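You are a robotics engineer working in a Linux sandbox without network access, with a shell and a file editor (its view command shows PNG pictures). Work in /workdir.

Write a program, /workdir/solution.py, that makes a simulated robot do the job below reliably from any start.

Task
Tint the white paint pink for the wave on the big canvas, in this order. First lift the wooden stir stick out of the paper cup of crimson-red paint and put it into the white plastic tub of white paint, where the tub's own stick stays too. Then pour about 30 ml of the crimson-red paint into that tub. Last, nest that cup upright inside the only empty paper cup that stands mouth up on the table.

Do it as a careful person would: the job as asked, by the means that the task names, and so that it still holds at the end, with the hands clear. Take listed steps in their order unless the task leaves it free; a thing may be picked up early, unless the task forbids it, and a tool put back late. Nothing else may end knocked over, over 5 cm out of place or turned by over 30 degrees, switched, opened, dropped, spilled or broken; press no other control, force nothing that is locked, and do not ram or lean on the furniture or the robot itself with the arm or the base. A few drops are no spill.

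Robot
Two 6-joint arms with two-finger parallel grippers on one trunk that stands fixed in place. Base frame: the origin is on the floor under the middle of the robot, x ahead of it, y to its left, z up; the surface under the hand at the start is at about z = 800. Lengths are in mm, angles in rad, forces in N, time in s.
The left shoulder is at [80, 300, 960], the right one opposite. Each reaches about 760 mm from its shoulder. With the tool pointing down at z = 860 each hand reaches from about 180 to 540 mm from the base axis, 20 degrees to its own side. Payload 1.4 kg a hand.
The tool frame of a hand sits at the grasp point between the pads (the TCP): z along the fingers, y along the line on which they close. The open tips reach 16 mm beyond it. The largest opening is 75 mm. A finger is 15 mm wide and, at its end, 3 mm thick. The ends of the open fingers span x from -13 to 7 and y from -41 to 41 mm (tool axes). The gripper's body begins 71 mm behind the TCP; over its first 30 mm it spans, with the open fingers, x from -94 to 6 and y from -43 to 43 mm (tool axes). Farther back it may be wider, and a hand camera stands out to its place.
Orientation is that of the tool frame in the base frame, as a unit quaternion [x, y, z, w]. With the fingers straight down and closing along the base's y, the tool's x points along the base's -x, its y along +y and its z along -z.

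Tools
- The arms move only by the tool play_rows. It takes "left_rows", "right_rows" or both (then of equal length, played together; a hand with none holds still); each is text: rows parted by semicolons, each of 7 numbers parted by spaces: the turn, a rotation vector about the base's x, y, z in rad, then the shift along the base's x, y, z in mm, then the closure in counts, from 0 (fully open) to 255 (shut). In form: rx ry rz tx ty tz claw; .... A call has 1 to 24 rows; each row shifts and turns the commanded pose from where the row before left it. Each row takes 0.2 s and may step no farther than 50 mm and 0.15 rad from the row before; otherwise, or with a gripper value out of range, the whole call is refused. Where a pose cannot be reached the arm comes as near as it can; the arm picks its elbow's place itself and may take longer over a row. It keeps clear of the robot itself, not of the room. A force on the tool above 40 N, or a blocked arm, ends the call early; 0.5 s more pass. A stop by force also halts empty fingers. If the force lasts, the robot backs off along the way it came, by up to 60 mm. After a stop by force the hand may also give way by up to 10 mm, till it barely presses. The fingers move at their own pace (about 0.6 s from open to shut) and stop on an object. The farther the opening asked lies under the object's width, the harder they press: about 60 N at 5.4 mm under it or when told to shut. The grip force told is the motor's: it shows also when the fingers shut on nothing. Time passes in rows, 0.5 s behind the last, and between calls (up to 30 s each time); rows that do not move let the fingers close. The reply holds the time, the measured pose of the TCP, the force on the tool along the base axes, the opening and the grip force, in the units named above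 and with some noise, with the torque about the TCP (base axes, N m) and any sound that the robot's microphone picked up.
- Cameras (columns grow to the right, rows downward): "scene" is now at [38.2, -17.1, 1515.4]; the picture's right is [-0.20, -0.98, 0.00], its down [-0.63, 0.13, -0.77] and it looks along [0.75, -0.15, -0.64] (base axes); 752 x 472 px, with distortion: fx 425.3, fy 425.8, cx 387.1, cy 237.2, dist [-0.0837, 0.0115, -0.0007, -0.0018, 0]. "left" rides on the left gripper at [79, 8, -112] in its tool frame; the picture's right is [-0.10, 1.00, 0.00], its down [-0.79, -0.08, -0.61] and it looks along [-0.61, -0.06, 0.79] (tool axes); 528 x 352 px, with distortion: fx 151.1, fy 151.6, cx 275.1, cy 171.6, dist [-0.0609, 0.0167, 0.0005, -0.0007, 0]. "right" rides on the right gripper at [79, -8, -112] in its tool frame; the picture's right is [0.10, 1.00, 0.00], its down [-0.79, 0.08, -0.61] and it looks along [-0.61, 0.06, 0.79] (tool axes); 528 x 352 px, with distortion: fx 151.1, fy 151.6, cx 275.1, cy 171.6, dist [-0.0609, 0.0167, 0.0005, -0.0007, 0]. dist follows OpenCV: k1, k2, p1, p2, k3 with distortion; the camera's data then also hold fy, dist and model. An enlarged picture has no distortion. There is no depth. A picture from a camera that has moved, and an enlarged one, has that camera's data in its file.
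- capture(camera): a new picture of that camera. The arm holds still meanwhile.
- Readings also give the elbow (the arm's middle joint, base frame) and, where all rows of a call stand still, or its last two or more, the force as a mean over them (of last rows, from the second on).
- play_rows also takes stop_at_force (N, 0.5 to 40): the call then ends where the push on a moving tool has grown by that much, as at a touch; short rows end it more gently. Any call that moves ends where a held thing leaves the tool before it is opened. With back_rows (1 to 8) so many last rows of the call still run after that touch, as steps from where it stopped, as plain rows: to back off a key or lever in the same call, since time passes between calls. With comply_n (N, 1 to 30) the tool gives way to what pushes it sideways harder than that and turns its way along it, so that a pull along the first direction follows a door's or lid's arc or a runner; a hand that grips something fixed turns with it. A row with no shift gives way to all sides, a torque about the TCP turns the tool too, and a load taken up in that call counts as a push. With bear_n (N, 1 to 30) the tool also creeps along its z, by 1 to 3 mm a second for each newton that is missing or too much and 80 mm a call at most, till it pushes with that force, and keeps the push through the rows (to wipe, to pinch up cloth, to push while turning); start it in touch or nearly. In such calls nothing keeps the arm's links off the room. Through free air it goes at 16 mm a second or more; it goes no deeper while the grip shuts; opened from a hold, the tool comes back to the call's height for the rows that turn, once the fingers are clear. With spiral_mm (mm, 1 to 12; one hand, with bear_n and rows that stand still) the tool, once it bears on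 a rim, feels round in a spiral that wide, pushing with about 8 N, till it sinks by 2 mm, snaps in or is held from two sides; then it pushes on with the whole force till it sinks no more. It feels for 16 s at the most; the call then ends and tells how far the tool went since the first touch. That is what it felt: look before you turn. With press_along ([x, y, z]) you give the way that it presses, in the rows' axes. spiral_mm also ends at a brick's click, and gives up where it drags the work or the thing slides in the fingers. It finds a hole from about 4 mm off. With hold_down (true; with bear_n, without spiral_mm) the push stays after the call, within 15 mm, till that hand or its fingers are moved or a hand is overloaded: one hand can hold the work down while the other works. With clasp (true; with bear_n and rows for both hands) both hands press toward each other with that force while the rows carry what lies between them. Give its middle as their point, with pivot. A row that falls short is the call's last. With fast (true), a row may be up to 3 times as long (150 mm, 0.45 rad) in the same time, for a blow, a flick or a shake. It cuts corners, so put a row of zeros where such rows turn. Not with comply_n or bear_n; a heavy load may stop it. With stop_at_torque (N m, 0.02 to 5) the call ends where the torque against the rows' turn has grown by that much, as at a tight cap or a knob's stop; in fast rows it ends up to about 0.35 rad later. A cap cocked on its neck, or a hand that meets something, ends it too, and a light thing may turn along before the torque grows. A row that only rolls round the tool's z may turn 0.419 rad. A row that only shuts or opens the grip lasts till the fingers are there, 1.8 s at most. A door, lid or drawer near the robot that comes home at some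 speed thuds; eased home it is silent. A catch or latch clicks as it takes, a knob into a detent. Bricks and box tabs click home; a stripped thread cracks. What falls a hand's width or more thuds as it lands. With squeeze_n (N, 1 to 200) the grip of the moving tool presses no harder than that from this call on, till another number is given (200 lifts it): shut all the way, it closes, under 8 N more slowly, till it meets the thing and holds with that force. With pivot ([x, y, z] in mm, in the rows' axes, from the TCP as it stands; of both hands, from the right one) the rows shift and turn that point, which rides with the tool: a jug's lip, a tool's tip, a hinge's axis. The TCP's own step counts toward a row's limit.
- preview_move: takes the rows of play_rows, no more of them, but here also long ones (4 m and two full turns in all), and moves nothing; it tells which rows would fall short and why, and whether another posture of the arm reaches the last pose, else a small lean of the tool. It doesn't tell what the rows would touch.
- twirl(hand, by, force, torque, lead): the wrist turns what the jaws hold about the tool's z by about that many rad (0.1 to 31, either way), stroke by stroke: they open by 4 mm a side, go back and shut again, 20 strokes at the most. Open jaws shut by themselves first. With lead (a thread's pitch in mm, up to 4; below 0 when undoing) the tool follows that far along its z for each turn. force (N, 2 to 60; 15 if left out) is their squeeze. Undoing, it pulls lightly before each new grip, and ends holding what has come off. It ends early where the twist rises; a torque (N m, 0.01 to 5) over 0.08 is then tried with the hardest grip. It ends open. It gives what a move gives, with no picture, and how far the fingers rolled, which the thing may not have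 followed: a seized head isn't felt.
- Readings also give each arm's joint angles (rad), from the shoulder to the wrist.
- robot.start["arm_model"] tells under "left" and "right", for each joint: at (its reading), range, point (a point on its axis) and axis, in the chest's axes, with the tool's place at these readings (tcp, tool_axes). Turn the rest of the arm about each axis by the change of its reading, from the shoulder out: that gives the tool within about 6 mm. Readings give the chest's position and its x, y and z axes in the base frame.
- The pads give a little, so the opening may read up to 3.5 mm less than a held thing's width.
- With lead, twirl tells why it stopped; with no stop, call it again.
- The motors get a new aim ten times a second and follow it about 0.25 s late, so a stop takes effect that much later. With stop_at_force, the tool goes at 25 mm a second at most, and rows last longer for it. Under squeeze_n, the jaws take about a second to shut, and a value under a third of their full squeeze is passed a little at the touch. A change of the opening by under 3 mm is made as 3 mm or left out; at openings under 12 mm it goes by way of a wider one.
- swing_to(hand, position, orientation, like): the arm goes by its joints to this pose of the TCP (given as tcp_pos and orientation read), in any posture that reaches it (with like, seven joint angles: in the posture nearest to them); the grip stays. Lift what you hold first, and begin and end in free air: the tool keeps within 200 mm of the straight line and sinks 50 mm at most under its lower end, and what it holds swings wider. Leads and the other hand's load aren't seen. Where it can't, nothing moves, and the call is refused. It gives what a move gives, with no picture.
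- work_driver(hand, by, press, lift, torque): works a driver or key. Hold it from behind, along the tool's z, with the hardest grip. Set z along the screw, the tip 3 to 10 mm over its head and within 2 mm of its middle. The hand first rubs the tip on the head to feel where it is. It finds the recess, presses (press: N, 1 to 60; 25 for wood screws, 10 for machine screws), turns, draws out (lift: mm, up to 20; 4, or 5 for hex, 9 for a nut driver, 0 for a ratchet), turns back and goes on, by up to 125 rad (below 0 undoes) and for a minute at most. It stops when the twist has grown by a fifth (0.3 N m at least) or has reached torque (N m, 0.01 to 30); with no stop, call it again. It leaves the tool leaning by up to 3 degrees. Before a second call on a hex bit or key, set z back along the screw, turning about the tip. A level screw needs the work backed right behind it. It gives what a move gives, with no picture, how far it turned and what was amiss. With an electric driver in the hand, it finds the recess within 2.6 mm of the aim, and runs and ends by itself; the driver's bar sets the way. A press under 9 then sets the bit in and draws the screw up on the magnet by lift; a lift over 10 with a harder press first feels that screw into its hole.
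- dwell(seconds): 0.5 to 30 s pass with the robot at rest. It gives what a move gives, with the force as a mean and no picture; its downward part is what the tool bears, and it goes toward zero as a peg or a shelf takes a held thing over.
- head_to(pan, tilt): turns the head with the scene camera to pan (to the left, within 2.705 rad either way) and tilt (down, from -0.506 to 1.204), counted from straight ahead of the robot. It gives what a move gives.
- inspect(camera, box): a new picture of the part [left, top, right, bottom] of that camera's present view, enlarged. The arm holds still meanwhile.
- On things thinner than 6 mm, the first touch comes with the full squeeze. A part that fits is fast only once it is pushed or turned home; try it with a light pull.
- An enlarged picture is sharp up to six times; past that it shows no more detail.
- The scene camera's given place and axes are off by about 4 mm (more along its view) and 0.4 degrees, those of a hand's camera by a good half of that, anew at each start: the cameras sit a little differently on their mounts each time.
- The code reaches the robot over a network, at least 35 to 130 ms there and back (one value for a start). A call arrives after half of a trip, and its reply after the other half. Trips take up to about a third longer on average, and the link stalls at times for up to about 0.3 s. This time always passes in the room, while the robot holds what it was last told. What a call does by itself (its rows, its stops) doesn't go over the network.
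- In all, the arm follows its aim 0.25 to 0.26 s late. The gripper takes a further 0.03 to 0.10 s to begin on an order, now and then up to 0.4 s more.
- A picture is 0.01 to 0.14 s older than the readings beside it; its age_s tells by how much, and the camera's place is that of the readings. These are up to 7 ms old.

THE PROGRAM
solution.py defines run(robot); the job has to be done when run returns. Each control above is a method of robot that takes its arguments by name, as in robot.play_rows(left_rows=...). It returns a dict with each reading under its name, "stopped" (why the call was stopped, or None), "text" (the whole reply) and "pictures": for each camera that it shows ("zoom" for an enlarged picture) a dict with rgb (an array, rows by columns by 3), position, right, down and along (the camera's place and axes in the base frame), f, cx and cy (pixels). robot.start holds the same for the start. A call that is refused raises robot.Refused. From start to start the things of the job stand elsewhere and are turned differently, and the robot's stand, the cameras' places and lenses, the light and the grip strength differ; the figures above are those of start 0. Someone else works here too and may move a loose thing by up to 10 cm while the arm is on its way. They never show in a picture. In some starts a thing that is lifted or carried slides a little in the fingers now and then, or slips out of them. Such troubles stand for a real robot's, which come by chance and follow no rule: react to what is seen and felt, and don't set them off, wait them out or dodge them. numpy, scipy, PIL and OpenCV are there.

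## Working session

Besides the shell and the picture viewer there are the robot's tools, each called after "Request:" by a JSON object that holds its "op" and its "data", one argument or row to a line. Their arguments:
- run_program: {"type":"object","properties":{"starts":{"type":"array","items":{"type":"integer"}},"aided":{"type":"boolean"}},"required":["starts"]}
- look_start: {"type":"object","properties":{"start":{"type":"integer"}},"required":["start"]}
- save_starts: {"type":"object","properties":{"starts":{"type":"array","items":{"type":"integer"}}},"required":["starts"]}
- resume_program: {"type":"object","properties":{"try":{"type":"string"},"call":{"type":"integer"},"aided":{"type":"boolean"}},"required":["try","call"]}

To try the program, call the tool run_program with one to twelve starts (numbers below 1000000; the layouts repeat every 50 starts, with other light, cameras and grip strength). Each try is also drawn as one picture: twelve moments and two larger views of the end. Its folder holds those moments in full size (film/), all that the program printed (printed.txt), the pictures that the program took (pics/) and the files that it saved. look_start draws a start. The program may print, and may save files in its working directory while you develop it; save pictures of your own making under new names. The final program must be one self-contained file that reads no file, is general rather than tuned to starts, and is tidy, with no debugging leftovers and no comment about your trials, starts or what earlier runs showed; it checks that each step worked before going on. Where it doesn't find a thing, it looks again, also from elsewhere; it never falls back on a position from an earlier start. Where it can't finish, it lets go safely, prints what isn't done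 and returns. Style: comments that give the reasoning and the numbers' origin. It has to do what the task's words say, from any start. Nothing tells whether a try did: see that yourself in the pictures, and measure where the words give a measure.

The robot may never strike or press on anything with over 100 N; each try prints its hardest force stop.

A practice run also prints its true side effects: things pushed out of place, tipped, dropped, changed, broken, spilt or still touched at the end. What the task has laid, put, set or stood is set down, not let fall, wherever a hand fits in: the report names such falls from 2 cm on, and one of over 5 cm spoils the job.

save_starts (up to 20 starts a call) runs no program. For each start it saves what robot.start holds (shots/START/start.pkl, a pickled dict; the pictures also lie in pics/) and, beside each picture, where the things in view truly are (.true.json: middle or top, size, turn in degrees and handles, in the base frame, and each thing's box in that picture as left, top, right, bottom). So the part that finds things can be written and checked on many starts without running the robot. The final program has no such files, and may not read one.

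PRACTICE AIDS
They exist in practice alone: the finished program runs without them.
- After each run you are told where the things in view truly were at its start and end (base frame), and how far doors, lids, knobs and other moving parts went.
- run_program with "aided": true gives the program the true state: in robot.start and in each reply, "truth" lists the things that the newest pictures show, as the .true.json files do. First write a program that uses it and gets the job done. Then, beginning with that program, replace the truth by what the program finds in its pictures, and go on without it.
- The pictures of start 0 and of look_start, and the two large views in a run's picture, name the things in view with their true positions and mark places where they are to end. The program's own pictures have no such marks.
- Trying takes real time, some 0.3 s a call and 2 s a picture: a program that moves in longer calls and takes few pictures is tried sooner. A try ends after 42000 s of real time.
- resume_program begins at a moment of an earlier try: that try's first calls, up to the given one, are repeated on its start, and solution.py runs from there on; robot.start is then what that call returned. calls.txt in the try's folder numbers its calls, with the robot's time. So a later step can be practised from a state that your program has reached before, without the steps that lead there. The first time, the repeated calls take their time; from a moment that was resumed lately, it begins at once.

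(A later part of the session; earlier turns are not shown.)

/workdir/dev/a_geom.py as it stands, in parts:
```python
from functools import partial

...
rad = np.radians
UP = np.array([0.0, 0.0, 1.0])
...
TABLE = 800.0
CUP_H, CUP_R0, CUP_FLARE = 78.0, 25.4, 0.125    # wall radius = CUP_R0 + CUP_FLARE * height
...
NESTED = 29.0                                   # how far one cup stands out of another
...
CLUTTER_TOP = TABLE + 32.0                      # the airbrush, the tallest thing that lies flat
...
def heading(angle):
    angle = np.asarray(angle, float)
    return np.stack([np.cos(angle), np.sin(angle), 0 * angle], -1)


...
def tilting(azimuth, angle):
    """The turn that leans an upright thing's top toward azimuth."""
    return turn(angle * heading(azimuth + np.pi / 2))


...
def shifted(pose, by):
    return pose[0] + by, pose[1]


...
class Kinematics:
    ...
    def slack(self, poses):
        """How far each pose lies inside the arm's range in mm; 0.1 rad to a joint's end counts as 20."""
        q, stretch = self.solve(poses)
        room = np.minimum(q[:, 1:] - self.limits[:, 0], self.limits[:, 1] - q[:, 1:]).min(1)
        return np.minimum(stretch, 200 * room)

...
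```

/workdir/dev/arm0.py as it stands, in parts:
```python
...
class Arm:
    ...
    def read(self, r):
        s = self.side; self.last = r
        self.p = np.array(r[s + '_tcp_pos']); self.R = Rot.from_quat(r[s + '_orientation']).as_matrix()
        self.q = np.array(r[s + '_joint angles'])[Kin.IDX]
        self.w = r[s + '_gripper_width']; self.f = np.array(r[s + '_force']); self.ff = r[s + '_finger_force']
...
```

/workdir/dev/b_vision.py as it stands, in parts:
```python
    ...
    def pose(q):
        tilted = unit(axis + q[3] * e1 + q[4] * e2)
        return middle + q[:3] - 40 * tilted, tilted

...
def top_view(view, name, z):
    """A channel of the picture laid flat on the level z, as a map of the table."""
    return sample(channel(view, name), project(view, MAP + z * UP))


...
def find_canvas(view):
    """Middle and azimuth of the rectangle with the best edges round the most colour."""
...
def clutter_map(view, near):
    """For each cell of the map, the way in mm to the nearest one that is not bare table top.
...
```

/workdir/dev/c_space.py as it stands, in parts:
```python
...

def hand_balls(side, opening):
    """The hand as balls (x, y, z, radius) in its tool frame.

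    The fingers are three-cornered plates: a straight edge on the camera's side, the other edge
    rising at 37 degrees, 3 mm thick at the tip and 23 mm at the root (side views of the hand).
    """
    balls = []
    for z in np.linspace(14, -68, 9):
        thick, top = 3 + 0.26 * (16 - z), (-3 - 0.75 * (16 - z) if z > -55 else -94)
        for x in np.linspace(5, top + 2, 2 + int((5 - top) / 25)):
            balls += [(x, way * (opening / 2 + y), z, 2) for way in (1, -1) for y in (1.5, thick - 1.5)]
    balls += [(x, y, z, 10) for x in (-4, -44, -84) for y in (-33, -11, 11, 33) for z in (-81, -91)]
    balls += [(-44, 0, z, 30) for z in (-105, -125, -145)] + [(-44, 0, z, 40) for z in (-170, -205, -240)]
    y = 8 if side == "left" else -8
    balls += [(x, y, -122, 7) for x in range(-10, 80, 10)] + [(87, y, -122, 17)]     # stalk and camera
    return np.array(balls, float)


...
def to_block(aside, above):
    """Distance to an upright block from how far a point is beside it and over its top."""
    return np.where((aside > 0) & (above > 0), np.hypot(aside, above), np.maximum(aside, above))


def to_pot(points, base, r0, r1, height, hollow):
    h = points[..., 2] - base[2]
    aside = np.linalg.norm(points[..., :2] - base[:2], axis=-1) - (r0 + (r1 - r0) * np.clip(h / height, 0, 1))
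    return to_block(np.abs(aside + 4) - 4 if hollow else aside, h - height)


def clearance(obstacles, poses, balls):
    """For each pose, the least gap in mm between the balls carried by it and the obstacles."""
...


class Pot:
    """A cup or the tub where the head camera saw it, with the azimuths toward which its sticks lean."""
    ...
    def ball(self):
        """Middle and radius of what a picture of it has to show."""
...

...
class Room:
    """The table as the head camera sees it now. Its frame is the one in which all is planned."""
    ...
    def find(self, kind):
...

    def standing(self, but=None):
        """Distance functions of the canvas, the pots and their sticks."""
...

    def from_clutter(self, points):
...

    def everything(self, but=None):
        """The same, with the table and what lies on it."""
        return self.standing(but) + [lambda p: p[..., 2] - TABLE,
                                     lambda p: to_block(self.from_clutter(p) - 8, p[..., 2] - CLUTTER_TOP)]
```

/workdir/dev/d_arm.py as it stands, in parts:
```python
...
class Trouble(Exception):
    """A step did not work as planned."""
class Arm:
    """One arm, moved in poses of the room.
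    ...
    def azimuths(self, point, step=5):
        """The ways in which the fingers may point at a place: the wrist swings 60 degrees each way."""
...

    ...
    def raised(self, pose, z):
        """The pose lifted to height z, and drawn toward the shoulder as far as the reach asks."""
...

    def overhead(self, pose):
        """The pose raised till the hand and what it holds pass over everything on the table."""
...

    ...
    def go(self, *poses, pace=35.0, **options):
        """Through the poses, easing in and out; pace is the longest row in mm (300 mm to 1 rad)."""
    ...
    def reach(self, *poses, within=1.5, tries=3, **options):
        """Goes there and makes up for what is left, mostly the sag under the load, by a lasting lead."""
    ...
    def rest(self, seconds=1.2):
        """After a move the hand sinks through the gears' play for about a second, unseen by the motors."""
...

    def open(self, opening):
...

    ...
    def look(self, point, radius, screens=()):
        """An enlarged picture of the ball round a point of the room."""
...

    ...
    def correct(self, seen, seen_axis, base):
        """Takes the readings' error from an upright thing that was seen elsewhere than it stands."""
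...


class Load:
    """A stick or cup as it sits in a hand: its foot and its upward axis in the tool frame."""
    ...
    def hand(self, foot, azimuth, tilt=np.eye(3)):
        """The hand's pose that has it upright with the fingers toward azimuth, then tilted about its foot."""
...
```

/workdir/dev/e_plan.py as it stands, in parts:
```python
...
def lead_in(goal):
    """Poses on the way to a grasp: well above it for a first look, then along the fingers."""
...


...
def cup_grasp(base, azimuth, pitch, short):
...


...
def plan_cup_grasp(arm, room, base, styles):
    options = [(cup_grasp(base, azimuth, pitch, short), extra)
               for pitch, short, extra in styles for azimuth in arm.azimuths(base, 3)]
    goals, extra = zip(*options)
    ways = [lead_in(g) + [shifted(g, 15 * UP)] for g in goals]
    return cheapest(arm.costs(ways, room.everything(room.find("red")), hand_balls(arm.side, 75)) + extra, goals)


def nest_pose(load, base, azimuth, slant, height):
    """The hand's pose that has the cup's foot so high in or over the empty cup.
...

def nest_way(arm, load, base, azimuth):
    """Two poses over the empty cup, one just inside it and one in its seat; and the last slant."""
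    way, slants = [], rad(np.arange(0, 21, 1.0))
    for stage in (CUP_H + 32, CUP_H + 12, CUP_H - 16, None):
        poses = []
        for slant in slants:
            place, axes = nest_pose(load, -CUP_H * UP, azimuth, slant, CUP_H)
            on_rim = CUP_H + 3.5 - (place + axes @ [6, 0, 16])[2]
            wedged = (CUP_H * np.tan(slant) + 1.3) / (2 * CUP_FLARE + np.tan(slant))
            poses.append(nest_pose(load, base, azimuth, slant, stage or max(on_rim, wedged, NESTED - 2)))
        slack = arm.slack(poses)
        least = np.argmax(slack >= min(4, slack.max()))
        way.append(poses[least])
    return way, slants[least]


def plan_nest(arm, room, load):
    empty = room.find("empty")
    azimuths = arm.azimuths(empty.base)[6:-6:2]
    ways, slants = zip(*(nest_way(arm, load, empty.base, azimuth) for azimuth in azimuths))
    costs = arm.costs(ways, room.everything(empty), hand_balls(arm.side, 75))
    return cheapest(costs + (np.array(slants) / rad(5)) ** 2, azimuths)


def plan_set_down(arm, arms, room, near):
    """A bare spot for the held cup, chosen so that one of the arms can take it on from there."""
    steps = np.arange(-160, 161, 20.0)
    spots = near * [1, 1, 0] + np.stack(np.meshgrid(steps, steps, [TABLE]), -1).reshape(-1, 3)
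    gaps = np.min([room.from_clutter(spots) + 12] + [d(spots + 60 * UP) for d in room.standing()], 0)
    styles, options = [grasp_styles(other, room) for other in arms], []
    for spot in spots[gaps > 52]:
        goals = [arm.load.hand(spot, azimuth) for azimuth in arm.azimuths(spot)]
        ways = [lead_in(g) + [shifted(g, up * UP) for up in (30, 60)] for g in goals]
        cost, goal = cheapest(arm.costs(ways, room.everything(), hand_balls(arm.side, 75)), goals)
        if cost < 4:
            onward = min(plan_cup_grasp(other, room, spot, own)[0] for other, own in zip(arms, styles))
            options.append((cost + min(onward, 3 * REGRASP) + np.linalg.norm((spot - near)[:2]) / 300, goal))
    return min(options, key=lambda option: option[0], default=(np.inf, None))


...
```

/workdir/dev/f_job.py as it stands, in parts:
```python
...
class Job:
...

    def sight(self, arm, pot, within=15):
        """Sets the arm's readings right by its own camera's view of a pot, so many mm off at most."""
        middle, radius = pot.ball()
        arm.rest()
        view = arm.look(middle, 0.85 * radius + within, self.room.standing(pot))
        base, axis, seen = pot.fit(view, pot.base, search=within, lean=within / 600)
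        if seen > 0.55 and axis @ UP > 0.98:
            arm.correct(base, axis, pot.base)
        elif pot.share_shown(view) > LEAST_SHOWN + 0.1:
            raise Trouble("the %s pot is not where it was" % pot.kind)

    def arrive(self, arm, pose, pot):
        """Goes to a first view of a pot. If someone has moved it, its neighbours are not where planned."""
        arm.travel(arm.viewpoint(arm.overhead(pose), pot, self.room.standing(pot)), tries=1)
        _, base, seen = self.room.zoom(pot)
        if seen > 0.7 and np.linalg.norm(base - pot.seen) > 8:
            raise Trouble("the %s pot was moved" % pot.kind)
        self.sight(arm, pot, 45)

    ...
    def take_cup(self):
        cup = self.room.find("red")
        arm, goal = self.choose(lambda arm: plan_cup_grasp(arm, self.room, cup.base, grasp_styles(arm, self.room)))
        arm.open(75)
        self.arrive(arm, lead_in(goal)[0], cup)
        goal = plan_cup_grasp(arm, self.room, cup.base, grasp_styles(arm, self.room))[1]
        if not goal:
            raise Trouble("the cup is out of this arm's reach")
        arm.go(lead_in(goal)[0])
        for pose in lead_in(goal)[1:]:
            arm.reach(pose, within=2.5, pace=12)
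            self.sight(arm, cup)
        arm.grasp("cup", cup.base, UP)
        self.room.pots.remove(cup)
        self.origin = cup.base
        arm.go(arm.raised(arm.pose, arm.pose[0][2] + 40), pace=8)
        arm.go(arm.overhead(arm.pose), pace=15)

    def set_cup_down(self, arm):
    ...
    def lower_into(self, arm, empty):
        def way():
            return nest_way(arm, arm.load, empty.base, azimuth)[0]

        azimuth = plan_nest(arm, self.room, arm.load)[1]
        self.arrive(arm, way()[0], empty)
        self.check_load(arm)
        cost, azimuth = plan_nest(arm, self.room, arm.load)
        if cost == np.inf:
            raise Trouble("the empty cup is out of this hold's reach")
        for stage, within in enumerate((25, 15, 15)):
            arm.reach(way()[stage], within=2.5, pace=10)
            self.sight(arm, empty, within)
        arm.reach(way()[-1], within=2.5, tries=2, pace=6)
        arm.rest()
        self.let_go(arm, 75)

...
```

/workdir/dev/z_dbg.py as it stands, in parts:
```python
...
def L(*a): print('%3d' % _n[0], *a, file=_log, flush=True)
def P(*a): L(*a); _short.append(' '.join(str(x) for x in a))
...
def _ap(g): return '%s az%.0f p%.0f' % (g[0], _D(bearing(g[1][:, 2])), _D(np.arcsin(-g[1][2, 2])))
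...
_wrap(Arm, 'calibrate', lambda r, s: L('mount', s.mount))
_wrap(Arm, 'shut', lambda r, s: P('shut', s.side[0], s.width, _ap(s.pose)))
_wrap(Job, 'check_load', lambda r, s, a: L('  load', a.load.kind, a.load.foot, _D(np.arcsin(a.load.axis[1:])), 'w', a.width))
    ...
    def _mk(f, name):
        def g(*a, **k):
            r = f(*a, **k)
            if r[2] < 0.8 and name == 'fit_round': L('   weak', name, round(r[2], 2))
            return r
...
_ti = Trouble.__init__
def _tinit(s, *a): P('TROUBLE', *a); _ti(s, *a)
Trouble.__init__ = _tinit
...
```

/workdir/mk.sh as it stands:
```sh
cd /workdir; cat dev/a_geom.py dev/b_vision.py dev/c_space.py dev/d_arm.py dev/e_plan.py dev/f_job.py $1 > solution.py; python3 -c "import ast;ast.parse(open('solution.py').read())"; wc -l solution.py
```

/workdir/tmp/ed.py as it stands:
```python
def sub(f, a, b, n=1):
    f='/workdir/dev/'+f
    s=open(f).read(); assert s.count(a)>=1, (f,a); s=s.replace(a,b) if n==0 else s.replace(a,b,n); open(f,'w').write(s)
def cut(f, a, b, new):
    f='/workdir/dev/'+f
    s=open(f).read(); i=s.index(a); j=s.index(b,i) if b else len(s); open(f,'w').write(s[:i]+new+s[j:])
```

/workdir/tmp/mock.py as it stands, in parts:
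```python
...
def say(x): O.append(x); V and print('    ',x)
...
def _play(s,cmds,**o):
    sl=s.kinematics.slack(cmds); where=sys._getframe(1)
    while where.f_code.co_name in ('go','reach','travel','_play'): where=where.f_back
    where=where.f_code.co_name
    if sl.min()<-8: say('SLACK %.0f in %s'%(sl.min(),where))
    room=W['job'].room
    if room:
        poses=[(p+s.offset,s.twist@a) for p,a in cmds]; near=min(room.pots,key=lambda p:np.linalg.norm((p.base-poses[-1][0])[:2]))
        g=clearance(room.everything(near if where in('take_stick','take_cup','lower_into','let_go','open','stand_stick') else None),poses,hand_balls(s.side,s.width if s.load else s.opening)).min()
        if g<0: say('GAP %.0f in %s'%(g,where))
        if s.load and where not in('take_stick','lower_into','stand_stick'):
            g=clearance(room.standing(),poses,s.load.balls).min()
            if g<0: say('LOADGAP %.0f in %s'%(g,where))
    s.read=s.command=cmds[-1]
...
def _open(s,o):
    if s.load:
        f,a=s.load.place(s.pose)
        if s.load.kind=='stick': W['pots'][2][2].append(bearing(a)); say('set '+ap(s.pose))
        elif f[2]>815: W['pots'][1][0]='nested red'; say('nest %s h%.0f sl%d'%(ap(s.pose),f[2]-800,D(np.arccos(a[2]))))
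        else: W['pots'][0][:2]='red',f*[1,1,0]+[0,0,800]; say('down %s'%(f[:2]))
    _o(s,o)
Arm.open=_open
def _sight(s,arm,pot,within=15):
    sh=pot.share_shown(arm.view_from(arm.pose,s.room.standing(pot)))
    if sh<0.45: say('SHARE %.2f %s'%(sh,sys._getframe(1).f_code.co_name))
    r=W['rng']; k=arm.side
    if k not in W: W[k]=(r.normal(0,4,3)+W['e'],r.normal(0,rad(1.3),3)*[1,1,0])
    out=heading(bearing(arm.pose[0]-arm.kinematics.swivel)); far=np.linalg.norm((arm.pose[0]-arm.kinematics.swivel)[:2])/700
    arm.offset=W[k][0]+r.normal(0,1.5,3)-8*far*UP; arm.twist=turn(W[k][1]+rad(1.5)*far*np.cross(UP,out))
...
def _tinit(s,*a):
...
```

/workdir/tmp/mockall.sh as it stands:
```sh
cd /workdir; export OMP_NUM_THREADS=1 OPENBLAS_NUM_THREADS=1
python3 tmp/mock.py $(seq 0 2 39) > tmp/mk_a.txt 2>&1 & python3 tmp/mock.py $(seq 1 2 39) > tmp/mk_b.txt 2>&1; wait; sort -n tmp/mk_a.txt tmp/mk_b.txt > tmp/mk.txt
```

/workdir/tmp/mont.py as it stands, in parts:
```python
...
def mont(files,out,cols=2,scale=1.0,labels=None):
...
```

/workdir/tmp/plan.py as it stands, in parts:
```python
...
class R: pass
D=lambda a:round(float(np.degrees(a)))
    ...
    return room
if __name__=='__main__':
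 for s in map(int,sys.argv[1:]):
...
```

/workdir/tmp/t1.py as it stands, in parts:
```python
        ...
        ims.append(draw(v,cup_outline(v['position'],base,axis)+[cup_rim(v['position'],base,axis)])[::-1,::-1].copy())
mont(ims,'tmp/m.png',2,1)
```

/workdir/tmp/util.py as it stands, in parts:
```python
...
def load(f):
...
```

```bash
cd /workdir && sed -i 's/D(np.arccos(a\[2\]))/D(np.arccos(min(a[2],1)))/' tmp/mock.py && sed -i "s/    if sh<0.45: say('SHARE %.2f %s'%(sh,sys._getframe(1).f_code.co_name))/    if sh<0.45: say('SH%.2f %s z%.0f'%(sh,sys._getframe(1).f_code.co_name[:5],arm.pose[0][2]))/" tmp/mock.py && time sh tmp/mockall.sh; cut -c1-300 tmp/mk.txt | sed 's/stick l az-32 p25; //; s/as80 m18//; s/ h27//'
```

```text
0 set az-57 p34; cup r az-12 p28; down [678. -63.]; cup l az-42 p21; pour az-47 ; SH0.35 lower z977; nest az-21 p18 sl3 17s
1 set az-59 p40; cup l az-12 p19; pour az-44 ; SH0.30 lower z978; nest az7 p19 sl0 5s
2 set az-57 p40; cup r az-15 p19; pour az14 ; SH0.33 lower z978; nest az20 p16 sl3 3s
3 set az-55 p40; cup l az-12 p19; pour az-50 ; SH0.35 lower z976; nest az2 p19 sl0 4s
4 set az-57 p40; cup l az-15 p24; pour az-47 ; SH0.37 lower z980; nest az-7 p24 sl0 4s
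5 set az-56 p40; cup l az-15 p24; pour az-41 ; SH0.28 lower z982; nest az-17 p24 sl0 4s
6 set az-56 p40; cup l az-8 p28; pour az-46 ; SH0.42 lower z978; nest az5 p28 sl0 4s
7 set az-57 p40; cup l az-8 p28; pour az-47 ; nest az-5 p28 h28 sl0 4s
8 set az-57 p40; cup l az-8 p28; pour az-52 ; nest az4 p28 sl0 4s
9 set az-54 p40; cup r az-13 p28; pour az20 ; nest az19 p28 sl0 4s
10 set az-54 p40; cup l az-13 p19; pour az-44 ; SH0.35 lower z974; nest az-5 p13 sl6 5s
11 set az-58 p40; cup l az-12 p21; pour az-43 ; SH0.31 lower z977; nest az-9 p21 sl0 4s
12 set az-56 p40; cup l az-8 p28; pour az-51 ; SH0.42 lower z979; nest az-16 p28 sl0 5s
13 set az-54 p40; cup l az-13 p21; pour az-44 ; SH0.39 lower z976; nest az-8 p21 sl0 4s
14 set az-57 p40; cup l az-9 p24; pour az-47 ; SH0.45 lower z976; nest az-18 p24 sl0 4s
15 stick l az-32 p20; set az-57 p35; cup r az-12 p28; down [671. -66.]; cup l az-46 p21; pour az-47 ; SH0.38 lower z976; nest az-9 p16 sl5 19s
16 set az-57 p40; cup l az-8 p28; pour az-47 ; SH0.41 lower z977; nest az12 p28 sl0 4s
17 set az-55 p40; cup l az-7 p28; pour az-50 ; SH0.45 lower z978; nest az3 p28 sl0 5s
18 set az-56 p40; cup l az-8 p28; pour az-51 ; nest az-9 p28 h29 sl0 5s
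19 set az-54 p40; cup l az-12 p21; pour az-44 ; SH0.32 lower z979; nest az15 p21 sl0 4s
20 stick l az-32 p20; set az-56 p35; cup r az-8 p21; GAP -5 in take_cup; down [606.  91.]; cup l az-12 p24; pour az-41 ; SH0.35 lower z981; nest az-5 p23 sl1 11s
21 set az-53 p40; cup l az-15 p19; pour az-43 ; SH0.30 lower z979; nest az-7 p19 sl0 3s
22 set az-54 p40; cup l az-8 p24; pour az-44 ; SH0.35 lower z980; nest az-13 p24 sl0 4s
23 set az-56 p40; cup l az-8 p28; pour az-51 ; SH0.37 lower z979; nest az-28 p28 sl0 5s
24 set az-53 p40; cup l az-12 p19; pour az-43 ; SH0.31 lower z977; nest az-7 p19 sl0 4s
25 set az-56 p40; cup l az-8 p28; pour az-51 ; SH0.37 lower z979; nest az-40 p28 sl0 5s
26 set az-58 p40; cup l az-9 p28; pour az-48 ; SH0.37 lower z977; nest az-24 p28 sl0 6s
27 set az-58 p40; cup l az-7 p28; pour az-43 ; SH0.41 lower z979; nest az9 p28 sl0 4s
28 set az-54 p40; cup l az-8 p28; pour az-44 ; nest az-14 p28 sl0 7s
29 stick l az-32 p20; set az-57 p35; cup r az-11 p28; down [675. -63.]; cup l az-46 p24; pour az-47 ; SH0.39 lower z974; nest az-16 p24 h28 sl0 18s
30 set az-58 p40; cup l az-7 p28; pour az-43 ; SH0.42 lower z976; nest az-27 p28 h28 sl0 5s
31 set az-59 p40; cup l az-8 p28; pour az-44 ; nest az-28 p28 h30 sl0 5s
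32 set az-55 p40; cup l az-7 p28; pour az-50 ; SH0.45 lower z980; nest az-18 p28 sl0 5s
33 stick l az-32 p20; set az-56 p35; cup r az-12 p19; pour az18 ; SH0.35 lower z975; nest az28 p14 sl5 4s
34 set az-54 p40; cup l az-8 p28; pour az-44 ; SH0.43 lower z978; nest az10 p28 sl0 5s
35 set az-54 p40; cup l az-15 p21; pour az-44 ; SH0.38 lower z975; nest az-8 p21 h28 sl0 4s
36 set az-58 p40; cup l az-9 p28; pour az-48 ; SH0.44 lower z979; nest az-8 p28 sl0 4s
37 set az-55 p40; cup l az-12 p19; pour az-40 ; SH0.38 arriv z1028; SH0.35 lower z975; nest az-12 p12 h29 sl7 4s
38 set az-55 p40; cup l az-12 p19; pour az-40 ; SH0.37 arriv z1028; SH0.35 lower z977; nest az-13 p10 h33 sl9 5s
39 set az-56 p40; cup l az-8 p28; pour az-51 ; nest az4 p28 h30 sl0 5s
real	1m51.913s
user	3m22.715s
sys	0m12.034s
```

```bash
cd /workdir/tmp && python3 - <<'EOF'
from ed import *
sub('f_job.py','''        arm.go(arm.raised(arm.pose, arm.pose[0][2] + 40), pace=8)
        arm.go(arm.overhead(arm.pose), pace=15)
''','''        arm.go(shifted(goal, 20 * UP), *lead_in(goal)[1::-1], pace=10)
''')
sub('e_plan.py','[shifted(g, 15 * UP)]','[shifted(g, 20 * UP)]')
s=open('mock.py').read()
s=s.replace("    where=where.f_code.co_name\n","    ln=where.f_lineno; where=where.f_code.co_name\n").replace("say('GAP %.0f in %s'%(g,where))","say('GAP %.0f in %s:%d'%(g,where,ln))").replace("say('LOADGAP %.0f in %s'%(g,where))","say('LOADGAP %.0f in %s:%d'%(g,where,ln))").replace("say('SLACK %.0f in %s'%(sl.min(),where))","say('SLACK %.0f in %s:%d'%(sl.min(),where,ln))")
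open('mock.py','w').write(s)
EOF
cd /workdir; python3 tmp/mock.py 20; sed -n '/^def nest_pose/,/^def pour_pose/p' dev/e_plan.py | head -5
```

```text
20 stick l az-32 p20; set az-56 p35; cup r az-8 p19; down [606.  -9.]; cup l az-39 p24; pour az-41 as80 m18; SH0.36 lower z981; nest az-5 p23 h27 sl1 11s
def nest_pose(load, base, azimuth, slant, height):
    """The hand's pose that has the cup's foot so high in or over the empty cup.

    A slant, foot first, flattens the hand for a longer reach; the part that is inside stays central.
    """
```

```bash
cd /workdir/tmp && python3 - <<'EOF'
from ed import *
cut('e_plan.py','def nest_way(','def plan_nest(','''def nest_way(arm, load, base, azimuth):
    """Two poses over the empty cup, one just inside it and one in its seat; and the last slant.

    Each has the least slant with which it is in reach and the camera stays off the table.
    """
    way, slants = [], rad(sorted(range(-14, 21), key=abs))
    for stage, back in ((CUP_H + 32, 25), (CUP_H + 12, 0), (CUP_H - 16, 0), (None, 0)):
        poses = []
        for slant in slants:
            place, axes = nest_pose(load, -CUP_H * UP, azimuth, slant, CUP_H)
            on_rim = CUP_H + 3.5 - (place + axes @ [6, 0, 16])[2]
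            wedged = (CUP_H * np.tan(abs(slant)) + 1.3) / (2 * CUP_FLARE + np.tan(abs(slant)))
            height = stage or max(on_rim, wedged, NESTED - 2)
            poses.append(nest_pose(load, base - back * heading(azimuth), azimuth, slant, height))
        spare = np.minimum(arm.slack(poses), clearance([to_table], poses, hand_balls(arm.side, 75)[-1:]) - 5)
        least = np.argmax(spare >= min(4, spare.max()))
        way.append(poses[least])
    return way, slants[least]


''')
sub('c_space.py','''def to_pot(''','''def to_table(points):
    return points[..., 2] - TABLE


def to_pot(''')
sub('c_space.py','''        return self.standing(but) + [lambda p: p[..., 2] - TABLE,
                                     lambda p: to_block(self.from_clutter(p) - 8, p[..., 2] - CLUTTER_TOP)]''','''        return self.standing(but) + [to_table, lambda p: to_block(self.from_clutter(p) - 8, p[..., 2] - CLUTTER_TOP)]''')
sub('c_space.py','def hand_balls(','@lru_cache\ndef hand_balls(')
sub('a_geom.py','from functools import partial','from functools import lru_cache, partial')
sub('e_plan.py','''    for spot in spots[gaps > 52]:
        goals = [arm.load.hand(spot, azimuth) for azimuth in arm.azimuths(spot)]
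''','''    # If the cup has swung so that the camera would meet the table, it is set on its foot's far edge.
    slant = np.clip(rad(19) + np.arcsin(arm.load.standing[2, 2]), 0, rad(20))
    for spot in spots[gaps > 52]:
        goals = [arm.load.hand(spot + CUP_R0 * np.sin(slant) * UP, azimuth, tilting(azimuth, slant))
                 for azimuth in arm.azimuths(spot)]
''')
EOF
cd /workdir; sed -i 's/if sh<0.45:/if sh<0.40:/' tmp/mock.py; SEED=1 SLIDE=1 sh tmp/mockall.sh; cut -c1-400 tmp/mk.txt | sed 's/stick l az-32 p2.; //; s/as80 m18//; s/ h27//' | grep -E '[A-Z]{2}|down'
```

```text
7 slide; set az-57 p50; cup l az-15 p24; pour az-47 ; SH0.00 arriv z1038; SH0.31 lower z981; SH0.12 lower z961; nest az-5 p7 sl3 6s
10 slide; set az-59 p41; cup l az-12 p19; pour az-44 ; SH0.37 lower z986; nest az-4 p14 sl3 5s
11 slide; set az-58 p41; cup r az-13 p19; pour az20 ; down [560.  90.]; cup l az-11 p24; nest az-19 p24 sl0 18s
13 set az-54 p40; cup l az-12 p19; slide; pour az-44 ; SH0.37 arriv z1029; SH0.35 lower z984; nest az-7 p8 sl0 5s
15 set az-57 p34; cup r az-12 p28; down [677. -66.]; cup l az-43 p21; pour az-47 ; nest az-9 p17 sl4 21s
20 set az-56 p35; cup r az-9 p19; down [608. -15.]; cup l az-33 p21; slide; pour az-31 ; nest az-5 p21 sl5 11s
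29 slide; set az-57 p39; cup r az-12 p28; down [680. -65.]; cup l az-45 p24; pour az-47 ; nest az-16 p22 sl2 30s
35 set az-54 p40; cup l az-15 p21; slide; pour az-44 ; SH0.28 lower z982; SH0.39 lower z962; nest az-18 p6 sl0 6s
38 set az-55 p40; cup l az-12 p19; slide; pour az-40 ; down [636.  -4.]; cup l az-58 p19; SH0.38 lower z984; nest az-13 p12 sl2 30s
```

```bash
cd /workdir/tmp && python3 - <<'EOF'
from ed import *
cut('e_plan.py','def nest_way(','def plan_nest(','''def nest_way(arm, load, base, azimuth):
    """Two poses over the empty cup, one just inside it and one in its seat; and the last slant.

    Each has the least slant with which it is in reach and, if that allows, the hand dips by so
    many degrees that its camera shows the empty cup and, in the end, stays off the table.
    """
    way, slants = [], rad(np.arange(-14, 21))
    for stage, back, dip in ((CUP_H + 32, 25, 16), (CUP_H + 12, 0, 14), (CUP_H - 16, 0, 10), (None, 0, 7)):
        poses = []
        for slant in slants:
            place, axes = nest_pose(load, -CUP_H * UP, azimuth, slant, CUP_H)
            on_rim = CUP_H + 3.5 - (place + axes @ [6, 0, 16])[2]
            wedged = (CUP_H * np.tan(abs(slant)) + 1.3) / (2 * CUP_FLARE + np.tan(abs(slant)))
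            height = stage or max(on_rim, wedged, NESTED - 2)
            poses.append(nest_pose(load, base - back * heading(azimuth), azimuth, slant, height))
        too_flat = (rad(dip) + np.arcsin([axes[2, 2] for _, axes in poses])).clip(0)
        best = np.argmin(np.abs(slants) + 2 * too_flat + 0.06 * (4 - arm.slack(poses)).clip(0))
        way.append(poses[best])
    return way, slants[best]


''')
cut('f_job.py','    def sight(','    def arrive(','''    def sight(self, arm, pot, within=15, needed=True):
        """Sets the arm's readings right by its own camera's view of a pot, so many mm off at most."""
        middle, radius = pot.ball()
        arm.rest()
        view = arm.look(middle, 0.85 * radius + within, self.room.standing(pot))
        base, axis, seen = pot.fit(view, pot.base, search=within, lean=within / 600)
        if seen > 0.55 and axis @ UP > 0.98:
            arm.correct(base, axis, pot.base)
        elif needed:
            raise Trouble("the %s pot is not where it was" % pot.kind)

''')
sub('f_job.py','''        for stage, within in enumerate((25, 15, 15)):
            arm.reach(way()[stage], within=2.5, pace=10)
            self.sight(arm, empty, within)
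''','''        for stage in range(3):
            arm.reach(way()[stage], within=2.5, pace=10)
            self.sight(arm, empty, 15 if stage else 25, needed=stage > 0)
''')
sub('c_space.py','''def to_table(points):
    return points[..., 2] - TABLE


''','')
sub('c_space.py','''        return self.standing(but) + [to_table, lambda p: to_block(self.from_clutter(p) - 8, p[..., 2] - CLUTTER_TOP)]''','''        return self.standing(but) + [lambda p: p[..., 2] - TABLE,
                                     lambda p: to_block(self.from_clutter(p) - 8, p[..., 2] - CLUTTER_TOP)]''')
s=open('mock.py').read().replace("def _sight(s,arm,pot,within=15):","def _sight(s,arm,pot,within=15,needed=True):"); open('mock.py','w').write(s)
s=open('../dev/z_dbg.py').read()
s=s.replace("if r[2] < 0.8 and name == 'fit_round': L('   weak', name, round(r[2], 2))","if r[2] < 0.8 and 'screens' in a[0]: L('   weak', name, round(r[2], 2))")
s=s.replace("def _tinit(s, *a): P('TROUBLE', *a);","def _tinit(s, *a): P('TROUBLE', _n[0], *a);")
s=s.replace("lambda r, s: P('shut', s.side[0], s.width, _ap(s.pose))","lambda r, s: (L if s.load else P)('shut', s.side[0], s.width, _ap(s.pose))")
open('../dev/z_dbg.py','w').write(s)
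EOF
cd /workdir; SEED=1 SLIDE=1 sh tmp/mockall.sh; cut -c1-400 tmp/mk.txt | sed 's/stick l az-32 p2.; //; s/as80 m18//; s/ h27//' | grep -E '[A-Z]{2}|down'; sh mk.sh dev/z_dbg.py
```

```text
7 slide; set az-57 p50; cup l az-15 p24; pour az-47 ; SH0.35 lower z980; nest az-5 p7 sl3 5s
10 slide; set az-59 p41; cup l az-12 p19; pour az-44 ; SH0.37 lower z986; nest az-4 p14 sl3 5s
11 slide; set az-58 p41; cup r az-16 p21; pour az20 ; down [580.  90.]; cup l az5 p28; nest az-19 p28 sl0 16s
13 set az-54 p40; cup l az-12 p19; slide; pour az-44 ; SH0.35 lower z985; nest az-7 p8 sl0 5s
15 set az-57 p34; cup r az-12 p28; down [677. -66.]; cup l az-43 p21; pour az-47 ; nest az-9 p18 sl3 21s
20 set az-56 p35; cup r az-9 p19; down [608. -15.]; cup l az-33 p21; slide; pour az-31 ; nest az-5 p21 sl5 12s
29 slide; set az-57 p39; cup r az-12 p28; down [680. -65.]; cup l az-45 p24; pour az-47 ; nest az-16 p22 sl2 31s
35 set az-54 p40; cup l az-15 p21; slide; pour az-44 ; SH0.30 lower z981; SH0.38 lower z962; nest az-18 p7 sl1 5s
38 set az-55 p40; cup l az-12 p19; slide; pour az-40 ; down [636.  -4.]; cup l az-58 p19; SH0.38 lower z984; nest az-13 p13 sl1 31s
1529 solution.py
```

Request:
{"op": "run_program", "data": {
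  "starts": [0,2,10,15,5,7],
  "aided": true
}}

```text
start 0: the program ran to its end; ended at 267 s after 181 calls; force stops 0; side effects: none; picture: runs/028_start0/film.png
truly, at the start (base frame, mm): magenta stir stick middle [675.0, -112.0, 867.0], turned 148.0 degrees; white paint tub middle [510.0, -185.0, 854.0], turned 90.0 degrees; magenta paint cup middle [693.0, -123.0, 839.0], turned 90.0 degrees; empty paper cup middle [768.0, 27.0, 839.0], turned 87.0 degrees; white stir stick middle [507.0, -176.0, 861.0], turned 109.0 degrees; upturned paper cup middle [654.0, -228.0, 839.0], turned -50.0 degrees; airbrush trigger middle [512.0, -35.0, 811.0], slid to -0.0 (shut 0.0, open 3.0); airbrush middle [522.0, -8.0, 808.0], turned 179.0 degrees; blue stir stick middle [758.0, -68.0, 867.0], turned -173.0 degrees
truly, at the end (base frame, mm): magenta stir stick middle [496.0, -181.0, 863.0], turned 111.0 degrees; white paint tub middle [510.0, -185.0, 854.0], turned 90.0 degrees; magenta paint cup middle [773.0, 28.0, 868.0], turned 88.0 degrees; empty paper cup middle [773.0, 28.0, 839.0], turned 82.0 degrees; white stir stick middle [510.0, -175.0, 861.0], turned 111.0 degrees; upturned paper cup middle [654.0, -229.0, 839.0], turned -50.0 degrees; airbrush trigger middle [512.0, -35.0, 811.0], slid to -0.0 (shut 0.0, open 3.0)
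truly, parts that move: airbrush trigger slides from 0 (shut) to 3 (open) mm: -0 at the start, -0 to -0 on the way, -0 at the end
Done: about 28 ml poured.
shut l 14.6 [649.5 -97.3 912.7] az-34 p20
release stick [ 498.  -204.4  807.9] tilt 20.1
shut r 61.2 [ 697.8 -130.1  886.2] az46 p35
release cup [641.9 -86.8 806.7] tilt 1.6
  true [644.0, -83.0, 841.0] 5 [798.0, 884.0]
shut l 60.5 [643.9 -78.7 868.2] az-57 p21
tip: paint 87.4 poured 0.0 aim 63.3 reached 63.1 true 64
poured 27.6 err 6.4
release cup [774.7  21.2 829.2] tilt 7.1
  true [767.0, 31.0, 869.0] 4 [827.0, 912.0]

start 2: the program ran to its end; ended at 1281 s after 703 calls; force stops 0; side effects: none; picture: runs/028_start2/film.png
truly, at the start (base frame, mm): magenta stir stick middle [675.0, -112.0, 867.0], turned 148.0 degrees; white paint tub middle [510.0, -185.0, 854.0], turned 90.0 degrees; magenta paint cup middle [693.0, -123.0, 839.0], turned 90.0 degrees; empty paper cup middle [715.0, 88.0, 839.0], turned 10.0 degrees; white stir stick middle [507.0, -176.0, 861.0], turned 109.0 degrees; upturned paper cup middle [654.0, -228.0, 839.0], turned -50.0 degrees; airbrush middle [522.0, -8.0, 808.0], turned 179.0 degrees; blue stir stick middle [758.0, -68.0, 867.0], turned -173.0 degrees
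truly, at the end (base frame, mm): magenta stir stick middle [490.0, -177.0, 864.0], turned 103.0 degrees; white paint tub middle [510.0, -185.0, 854.0], turned 90.0 degrees; magenta paint cup middle [363.0, -175.0, 839.0], turned -49.0 degrees; empty paper cup middle [715.0, 88.0, 839.0], turned 10.0 degrees; white stir stick middle [508.0, -176.0, 861.0], turned 108.0 degrees; upturned paper cup middle [654.0, -228.0, 839.0], turned -50.0 degrees
truly, parts that move: airbrush trigger slides from 0 (shut) to 3 (open) mm: -0 at the start, -0 to -0 on the way, -0 at the end
y cup is out of reach
Setback: the empty cup is out of reach
Setback: the empty cup is out of reach
Setback: the empty cup is out of reach
Setback: the empty cup is out of reach
Not done: the paint is not poured; the cup is not nested
shut l 14.7 [650.2 -93.1 912.9] az-32 p20
release stick [ 494.3 -203.5  809.4] tilt 20.3
shut r 59.4 [ 693.9 -122.1  867. ] az-11 p25
release cup [696.3 -82.5 799.7] tilt 0.3
  true [693.0, -84.0, 840.0] 1 [800.0, 879.0]
shut r 59.2 [695.6 -85.5 870.2] az-2 p24
release cup [679.1 -64.  802. ] tilt 0.6
  true [676.0, -64.0, 842.0] 1 [802.0, 881.0]
shut r 59.4 [678.6 -65.5 867.9] az3 p28
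release cup [586.5  55.5 803.5] tilt 0.9
  true [579.0, 59.0, 839.0] 1 [799.0, 880.0]
TROUBLE 177 the empty cup is out of reach
shut l 59.6 [580.5  61.4 868. ] az9 p28
release cup [566.9  60.7 799.2] tilt 0.7
  true [562.0, 59.0, 839.0] 1 [800.0, 879.0]
shut l 60.5 [563.4  60.7 868.7] az8 p28
release cup [570.2 -61.8 802.3] tilt 1.3
  true [562.0, -62.0, 840.0] 2 [799.0, 881.0]
shut l 59.6 [564.3 -56.7 866.9] az-38 p28
release cup [564.3  58.7 800.7] tilt 0.3
  true [562.0, 55.0, 842.0] 2 [801.0, 883.0]
TROUBLE 306 the empty cup is out of reach
shut l 60.7 [563.6  56.5 870.2] az10 p27
release cup [549.3 -64.8 802.4] tilt 1.1
  true [541.0, -62.0, 841.0] 3 [799.0, 883.0]
shut l 60.5 [540.2 -58.8 868. ] az-37 p28
release cup [ 444.8 -103.3  802.2] tilt 0.5
  true [443.0, -103.0, 840.0] 1 [800.0, 880.0]
shut l 59.8 [ 444.9 -100.5  871.3] az-46 p27
release cup [405.2 -82.2 800. ] tilt 0.2
  true [403.0, -80.0, 839.0] 0 [800.0, 879.0]
TROUBLE 434 the empty cup is out of reach
shut l 60.5 [404.4 -78.8 867.4] az-75 p28
release cup [ 388.1 -141.2  801.4] tilt 0.6
  true [384.0, -144.0, 839.0] 0 [800.0, 879.0]
shut l 60.5 [ 385.7 -143.6  867.9] az-65 p28
release cup [ 366.3 -105.8  800. ] tilt 0.6
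  true [363.0, -106.0, 839.0] 0 [800.0, 879.0]
shut l 60.7 [ 365.5 -104.6  868.9] az-80 p28
release cup [ 365.8 -186.6  801.4] tilt 0.9
  true [361.0, -188.0, 840.0] 1 [800.0, 880.0]
TROUBLE 562 the empty cup is out of reach
shut l 60.7 [ 363.3 -186.3  869. ] az-76 p28
release cup [ 342.3 -151.8  799.9] tilt 0.7
  true [341.0, -152.0, 840.0] 1 [800.0, 879.0]
shut l 60.7 [ 342.2 -149.8  869.2] az-81 p28
release cup [361.6 -92.5 799.5] tilt 0.5
  true [360.0, -93.0, 839.0] 0 [800.0, 879.0]
shut l 58.7 [362.7 -90.8 870.8] az-82 p27
release cup [ 367.1 -172.1  801.4] tilt 0.9
  true [363.0, -175.0, 840.0] 1 [800.0, 880.0]
TROUBLE 690 the empty cup is out of reach

start 10: the program ran to its end; ended at 219 s after 147 calls; force stops 0; side effects: none; picture: runs/028_start10/film.png
truly, at the start (base frame, mm): magenta stir stick middle [675.0, -62.0, 867.0], turned 148.0 degrees; white paint tub middle [510.0, -135.0, 854.0], turned 90.0 degrees; magenta paint cup middle [693.0, -73.0, 839.0], turned 90.0 degrees; empty paper cup middle [801.0, 110.0, 839.0], turned -4.0 degrees; white stir stick middle [507.0, -126.0, 861.0], turned 109.0 degrees; upturned paper cup middle [654.0, -178.0, 839.0], turned -50.0 degrees; airbrush middle [522.0, 42.0, 808.0], turned 179.0 degrees; airbrush trigger middle [512.0, 15.0, 811.0], slid to -0.0 (shut 0.0, open 3.0)
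truly, at the end (base frame, mm): magenta stir stick middle [494.0, -131.0, 862.0], turned 118.0 degrees; white paint tub middle [510.0, -135.0, 854.0], turned 90.0 degrees; magenta paint cup middle [804.0, 110.0, 870.0], turned 87.0 degrees; empty paper cup middle [804.0, 110.0, 839.0], turned -3.0 degrees; white stir stick middle [508.0, -126.0, 862.0], turned 110.0 degrees; upturned paper cup middle [654.0, -178.0, 839.0], turned -50.0 degrees
truly, parts that move: airbrush trigger slides from 0 (shut) to 3 (open) mm: -0 at the start, -0 to -0 on the way, -0 at the end
Done: about 30 ml poured.
shut l 14.6 [658.2 -39.6 909.7] az-34 p26
release stick [ 507.7 -154.1  807.3] tilt 20.0
shut l 59.5 [700.9 -69.  869.9] az-12 p19
tip: paint 92.3 poured 0.0 aim 61.9 reached 61.9 true 62
tip: paint 92.3 poured 21.5 aim 64.3 reached 64.3 true 65
poured 30.0 err 8.4
release cup [816.  112.7 828.8] tilt 7.4
  true [797.0, 110.0, 869.0] 4 [827.0, 911.0]

start 15: the program ran to its end; ended at 320 s after 220 calls; force stops 0; side effects: none; picture: runs/028_start15/film.png
truly, at the start (base frame, mm): magenta stir stick middle [675.0, -112.0, 867.0], turned 148.0 degrees; white paint tub middle [510.0, -185.0, 854.0], turned 90.0 degrees; magenta paint cup middle [693.0, -123.0, 839.0], turned 90.0 degrees; empty paper cup middle [779.0, 58.0, 839.0], turned -180.0 degrees; white stir stick middle [507.0, -176.0, 861.0], turned 109.0 degrees; upturned paper cup middle [654.0, -228.0, 839.0], turned -50.0 degrees; airbrush trigger middle [512.0, -35.0, 811.0], slid to -0.0 (shut 0.0, open 3.0); airbrush middle [522.0, -8.0, 808.0], turned 179.0 degrees; blue stir stick middle [758.0, -68.0, 867.0], turned -173.0 degrees
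truly, at the end (base frame, mm): magenta stir stick middle [496.0, -181.0, 863.0], turned 111.0 degrees; white paint tub middle [510.0, -185.0, 854.0], turned 90.0 degrees; magenta paint cup middle [779.0, 58.0, 869.0], turned 94.0 degrees; empty paper cup middle [779.0, 58.0, 839.0], turned 179.0 degrees; white stir stick middle [510.0, -175.0, 861.0], turned 111.0 degrees; upturned paper cup middle [654.0, -228.0, 839.0], turned -50.0 degrees
truly, parts that move: airbrush trigger slides from 0 (shut) to 3 (open) mm: -0 at the start, -0 to -0 on the way, -0 at the end
Setback: stopped in row 11 (left hand): the held thing left the tool; the commanded pose is now the measured one
Done: about 28 ml poured.
shut l 14.6 [662.1 -97.1 911.7] az-34 p20
release stick [ 508.4 -207.6  808.7] tilt 20.4
shut r 58.6 [ 707.8 -129.6  869.3] az-15 p28
release cup [694.  -69.8 805.7] tilt 1.3
  true [678.0, -65.0, 841.0] 4 [799.0, 883.0]
shut l 58.8 [689.6 -61.2 866.2] az-45 p22
STOPPED stopped in row 11 (left hand): the held thing left the tool; the commanded pose is now the measured one
TROUBLE 129 stopped in row 11 (left hand): the held thing left the tool; the commanded pose is now the measured one
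release cup [664.9 -36.5 849.2] tilt 0.1
  true [653.0, -42.0, 839.0] 0 [800.0, 878.0]
shut l 59.3 [663.6 -46.2 870.1] az16 p19
tip: paint 80.7 poured 0.0 aim 65.3 reached 65.5 true 67
poured 27.7 err 6.9
release cup [800.8  56.5 829.8] tilt 1.1
  true [779.0, 57.0, 871.0] 1 [831.0, 911.0]

start 5: the program ran to its end; ended at 221 s after 154 calls; force stops 0; side effects: none; picture: runs/028_start5/film.png
truly, at the start (base frame, mm): magenta stir stick middle [675.0, -12.0, 867.0], turned 148.0 degrees; white paint tub middle [510.0, -85.0, 854.0], turned 90.0 degrees; magenta paint cup middle [693.0, -23.0, 839.0], turned 90.0 degrees; empty paper cup middle [683.0, 118.0, 839.0], turned -157.0 degrees; white stir stick middle [507.0, -76.0, 861.0], turned 109.0 degrees; airbrush middle [522.0, 92.0, 808.0], turned 179.0 degrees; airbrush trigger middle [512.0, 65.0, 811.0], slid to -0.0 (shut 0.0, open 3.0); upturned paper cup middle [654.0, -128.0, 839.0], turned -50.0 degrees
truly, at the end (base frame, mm): magenta stir stick middle [496.0, -81.0, 863.0], turned 111.0 degrees; white paint tub middle [510.0, -85.0, 854.0], turned 90.0 degrees; magenta paint cup middle [689.0, 116.0, 868.0], turned 94.0 degrees; empty paper cup middle [689.0, 116.0, 839.0], turned -159.0 degrees; white stir stick middle [510.0, -75.0, 861.0], turned 111.0 degrees; airbrush middle [522.0, 92.0, 808.0], turned 179.0 degrees; airbrush trigger middle [512.0, 65.0, 811.0], slid to -0.0 (shut 0.0, open 3.0); upturned paper cup middle [654.0, -672.0, 839.0], turned -50.0 degrees; upturned paper cup middle [654.0, -128.0, 839.0], turned -50.0 degrees
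truly, parts that move: airbrush trigger slides from 0 (shut) to 3 (open) mm: -0 at the start, -0 to -0 on the way, -0 at the end
Done: about 35 ml poured.
shut l 14.5 [640.3   8.2 917.4] az-32 p25
release stick [ 490.4 -105.   808.2] tilt 20.2
shut l 58.8 [684.2 -19.5 867.8] az-15 p24
tip: paint 98.6 poured 0.0 aim 60.2 reached 59.9 true 59
tip: paint 98.6 poured 16.8 aim 63.5 reached 63.3 true 63
poured 34.6 err 7.9
release cup [676.3 117.7 830.6] tilt 0.7
  true [689.0, 115.0, 865.0] 2 [825.0, 905.0]

start 7: the program ran to its end; ended at 176 s after 128 calls; force stops 0; side effects: none; picture: runs/028_start7/film.png
truly, at the start (base frame, mm): magenta stir stick middle [625.0, -62.0, 867.0], turned 148.0 degrees; white paint tub middle [460.0, -135.0, 854.0], turned 90.0 degrees; magenta paint cup middle [643.0, -73.0, 839.0], turned 90.0 degrees; empty paper cup middle [720.0, 124.0, 839.0], turned 159.0 degrees; white stir stick middle [457.0, -126.0, 861.0], turned 109.0 degrees; upturned paper cup middle [604.0, -178.0, 839.0], turned -50.0 degrees; airbrush middle [472.0, 42.0, 808.0], turned 179.0 degrees; airbrush trigger middle [462.0, 15.0, 811.0], slid to -0.0 (shut 0.0, open 3.0); blue stir stick middle [708.0, -18.0, 867.0], turned -173.0 degrees; large wet canvas middle [800.0, -450.0, 893.0], turned 90.0 degrees; blue paint cup middle [729.0, -16.0, 839.0], turned 90.0 degrees
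truly, at the end (base frame, mm): magenta stir stick middle [444.0, -130.0, 863.0], turned 109.0 degrees; white paint tub middle [460.0, -135.0, 854.0], turned 90.0 degrees; magenta paint cup middle [719.0, 124.0, 868.0], turned 105.0 degrees; empty paper cup middle [719.0, 124.0, 839.0], turned 158.0 degrees; white stir stick middle [458.0, -126.0, 861.0], turned 109.0 degrees; upturned paper cup middle [604.0, -178.0, 839.0], turned -50.0 degrees; upturned paper cup middle [604.0, -722.0, 839.0], turned -50.0 degrees; airbrush middle [472.0, 42.0, 808.0], turned 179.0 degrees
truly, parts that move: airbrush trigger slides from 0 (shut) to 3 (open) mm: -0 at the start, -0 to -0 on the way, -0 at the end
Done: about 31 ml poured.
shut l 14.5 [590.9 -45.5 913.2] az-32 p25
release stick [ 438.5 -154.1  807.5] tilt 20.1
shut l 58.8 [635.7 -77.2 868.7] az-12 p21
tip: paint 92.3 poured 0.0 aim 61.9 reached 61.8 true 64
poured 30.7 err 5.7
release cup [714.5 120.5 827.9] tilt 0.7
  true [719.0, 124.0, 868.0] 1 [828.0, 909.0]
```

```bash
cd /workdir; grep survey runs/028_start2/log.txt | cut -c1-420 | uniq -f1 | head -4; ls runs/028_start2/pics | grep scene | head -5; cat > tmp/t2.py <<'EOF'
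import sys; sys.argv=['x']
exec(open('tmp/plan.py').read().split("if __name__")[0])
f=[f for f in sorted(glob.glob('runs/028_start2/pics/*scene.png'))][2]
v=load(f); room=Room.__new__(Room); room.view=v; room.canvas=find_canvas(v); room.clutter=clutter_map(v,np.array([514,-185,800.])); room.pots=[]
print(room.canvas)
for k,b,l in (('red',[697,-123],[]),('empty',[721,90],[]),('tub',[514,-185],[109]),('other',[784,-66],[186]),('other',[911,-87],[166])):
    p=Pot(k,np.r_[b,800.]); p.leans=list(rad(l)); room.pots.append(p)
r=R(); r.start=pickle.load(open('shots/2/start.pkl','rb')); a=Arm(r,'left')
load_=Load('cup',cup_grasp(0*UP,0,rad(28),3),0*UP,UP); e=room.find('empty')
for az in a.azimuths(e.base)[6:-6:2]:
    w,s=nest_way(a,load_,e.base,az); print(D(az),D(s),a.slack(w).round(),[clearance([d],w,hand_balls('left',75)).min().round() for d in room.everything(e)])
im=np.dstack([np.clip(room.clutter*4,0,255).astype('uint8')]*3); top=(np.nan_to_num(top_view(v,'light',810))*40).clip(0,255).astype('uint8')
mont([im[::-1,::-1].copy(),np.dstack([top]*3)[::-1,::-1].copy()],'tmp/m.png',2,1)
EOF
python3 tmp/t2.py
```

```text
 15 survey [('other', [784.0, -66.0], [188.0], 39.8, 0), ('red', [697.0, -123.0], [148.0], 43.5, 0), ('empty', [721.0, 90.0], [], 24.9, 0), ('other', [911.0, -87.0], [166.0], 41.3, 0), ('other', [665.0, -229.0], [], None, 0), ('other', [1067.0, -210.0], [], None, 0), ('tub', [512.0, -185.0], [110.0], 64.4, 198)]
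 61 survey [('other', [784.0, -66.0], [184.0], 39.4, 0), ('red', [697.0, -123.0], [], 43.0, 0), ('empty', [721.0, 90.0], [], 24.7, 0), ('other', [911.0, -87.0], [166.0], 41.3, 0), ('other', [665.0, -229.0], [], None, 0), ('other', [1067.0, -210.0], [], None, 0), ('tub', [512.0, -185.0], [116.0], 63.6, 316)]
101 survey [('empty', [721.0, 90.0], [], 24.8, 0), ('red', [698.0, -84.0], [], 43.0, 0), ('other', [911.0, -87.0], [166.0], 41.3, 0), ('other', [664.0, -230.0], [], None, 0), ('other', [1067.0, -210.0], [], None, 0), ('tub', [512.0, -185.0], [116.0], 64.1, 316)]
145 survey [('empty', [721.0, 90.0], [], 25.0, 0), ('red', [681.0, -64.0], [], 42.9, 0), ('other', [911.0, -87.0], [166.0], 41.3, 0), ('other', [664.0, -230.0], [], None, 0), ('other', [1067.0, -210.0], [], None, 0), ('other', [784.0, -66.0], [182.0], 39.1, 0), ('tub', [512.0, -185.0], [116.0], 64.0, 313)]
000_scene.json
000_scene.png
009_scene.json
009_scene.png
064_scene.json
(array([960., 360.,   0.]), np.float64(-1.5707963267948966))
-48 0 [6. 6. 5. 4.] [np.float64(-14.0), np.float64(140.0), np.float64(237.0), np.float64(254.0), np.float64(110.0), np.float64(122.0), np.float64(210.0), np.float64(189.0), np.float64(58.0), np.float64(26.0)]
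-38 0 [18.  8. 11. 18.] [np.float64(-16.0), np.float64(137.0), np.float64(230.0), np.float64(242.0), np.float64(104.0), np.float64(116.0), np.float64(210.0), np.float64(180.0), np.float64(58.0), np.float64(26.0)]
-28 0 [28. 12. 19. 27.] [np.float64(-16.0), np.float64(135.0), np.float64(217.0), np.float64(231.0), np.float64(98.0), np.float64(114.0), np.float64(203.0), np.float64(174.0), np.float64(58.0), np.float64(26.0)]
-18 0 [32. 14. 22. 29.] [np.float64(-16.0), np.float64(135.0), np.float64(207.0), np.float64(223.0), np.float64(94.0), np.float64(111.0), np.float64(197.0), np.float64(168.0), np.float64(58.0), np.float64(26.0)]
-8 0 [28. 12. 19. 27.] [np.float64(-18.0), np.float64(131.0), np.float64(199.0), np.float64(218.0), np.float64(91.0), np.float64(107.0), np.float64(191.0), np.float64(163.0), np.float64(58.0), np.float64(27.0)]
2 0 [18.  8. 11. 18.] [np.float64(-18.0), np.float64(123.0), np.float64(195.0), np.float64(201.0), np.float64(89.0), np.float64(101.0), np.float64(186.0), np.float64(159.0), np.float64(58.0), np.float64(35.0)]
12 0 [6. 6. 5. 4.] [np.float64(-16.0), np.float64(112.0), np.float64(176.0), np.float64(175.0), np.float64(89.0), np.float64(91.0), np.float64(183.0), np.float64(158.0), np.float64(58.0), np.float64(46.0)]
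```

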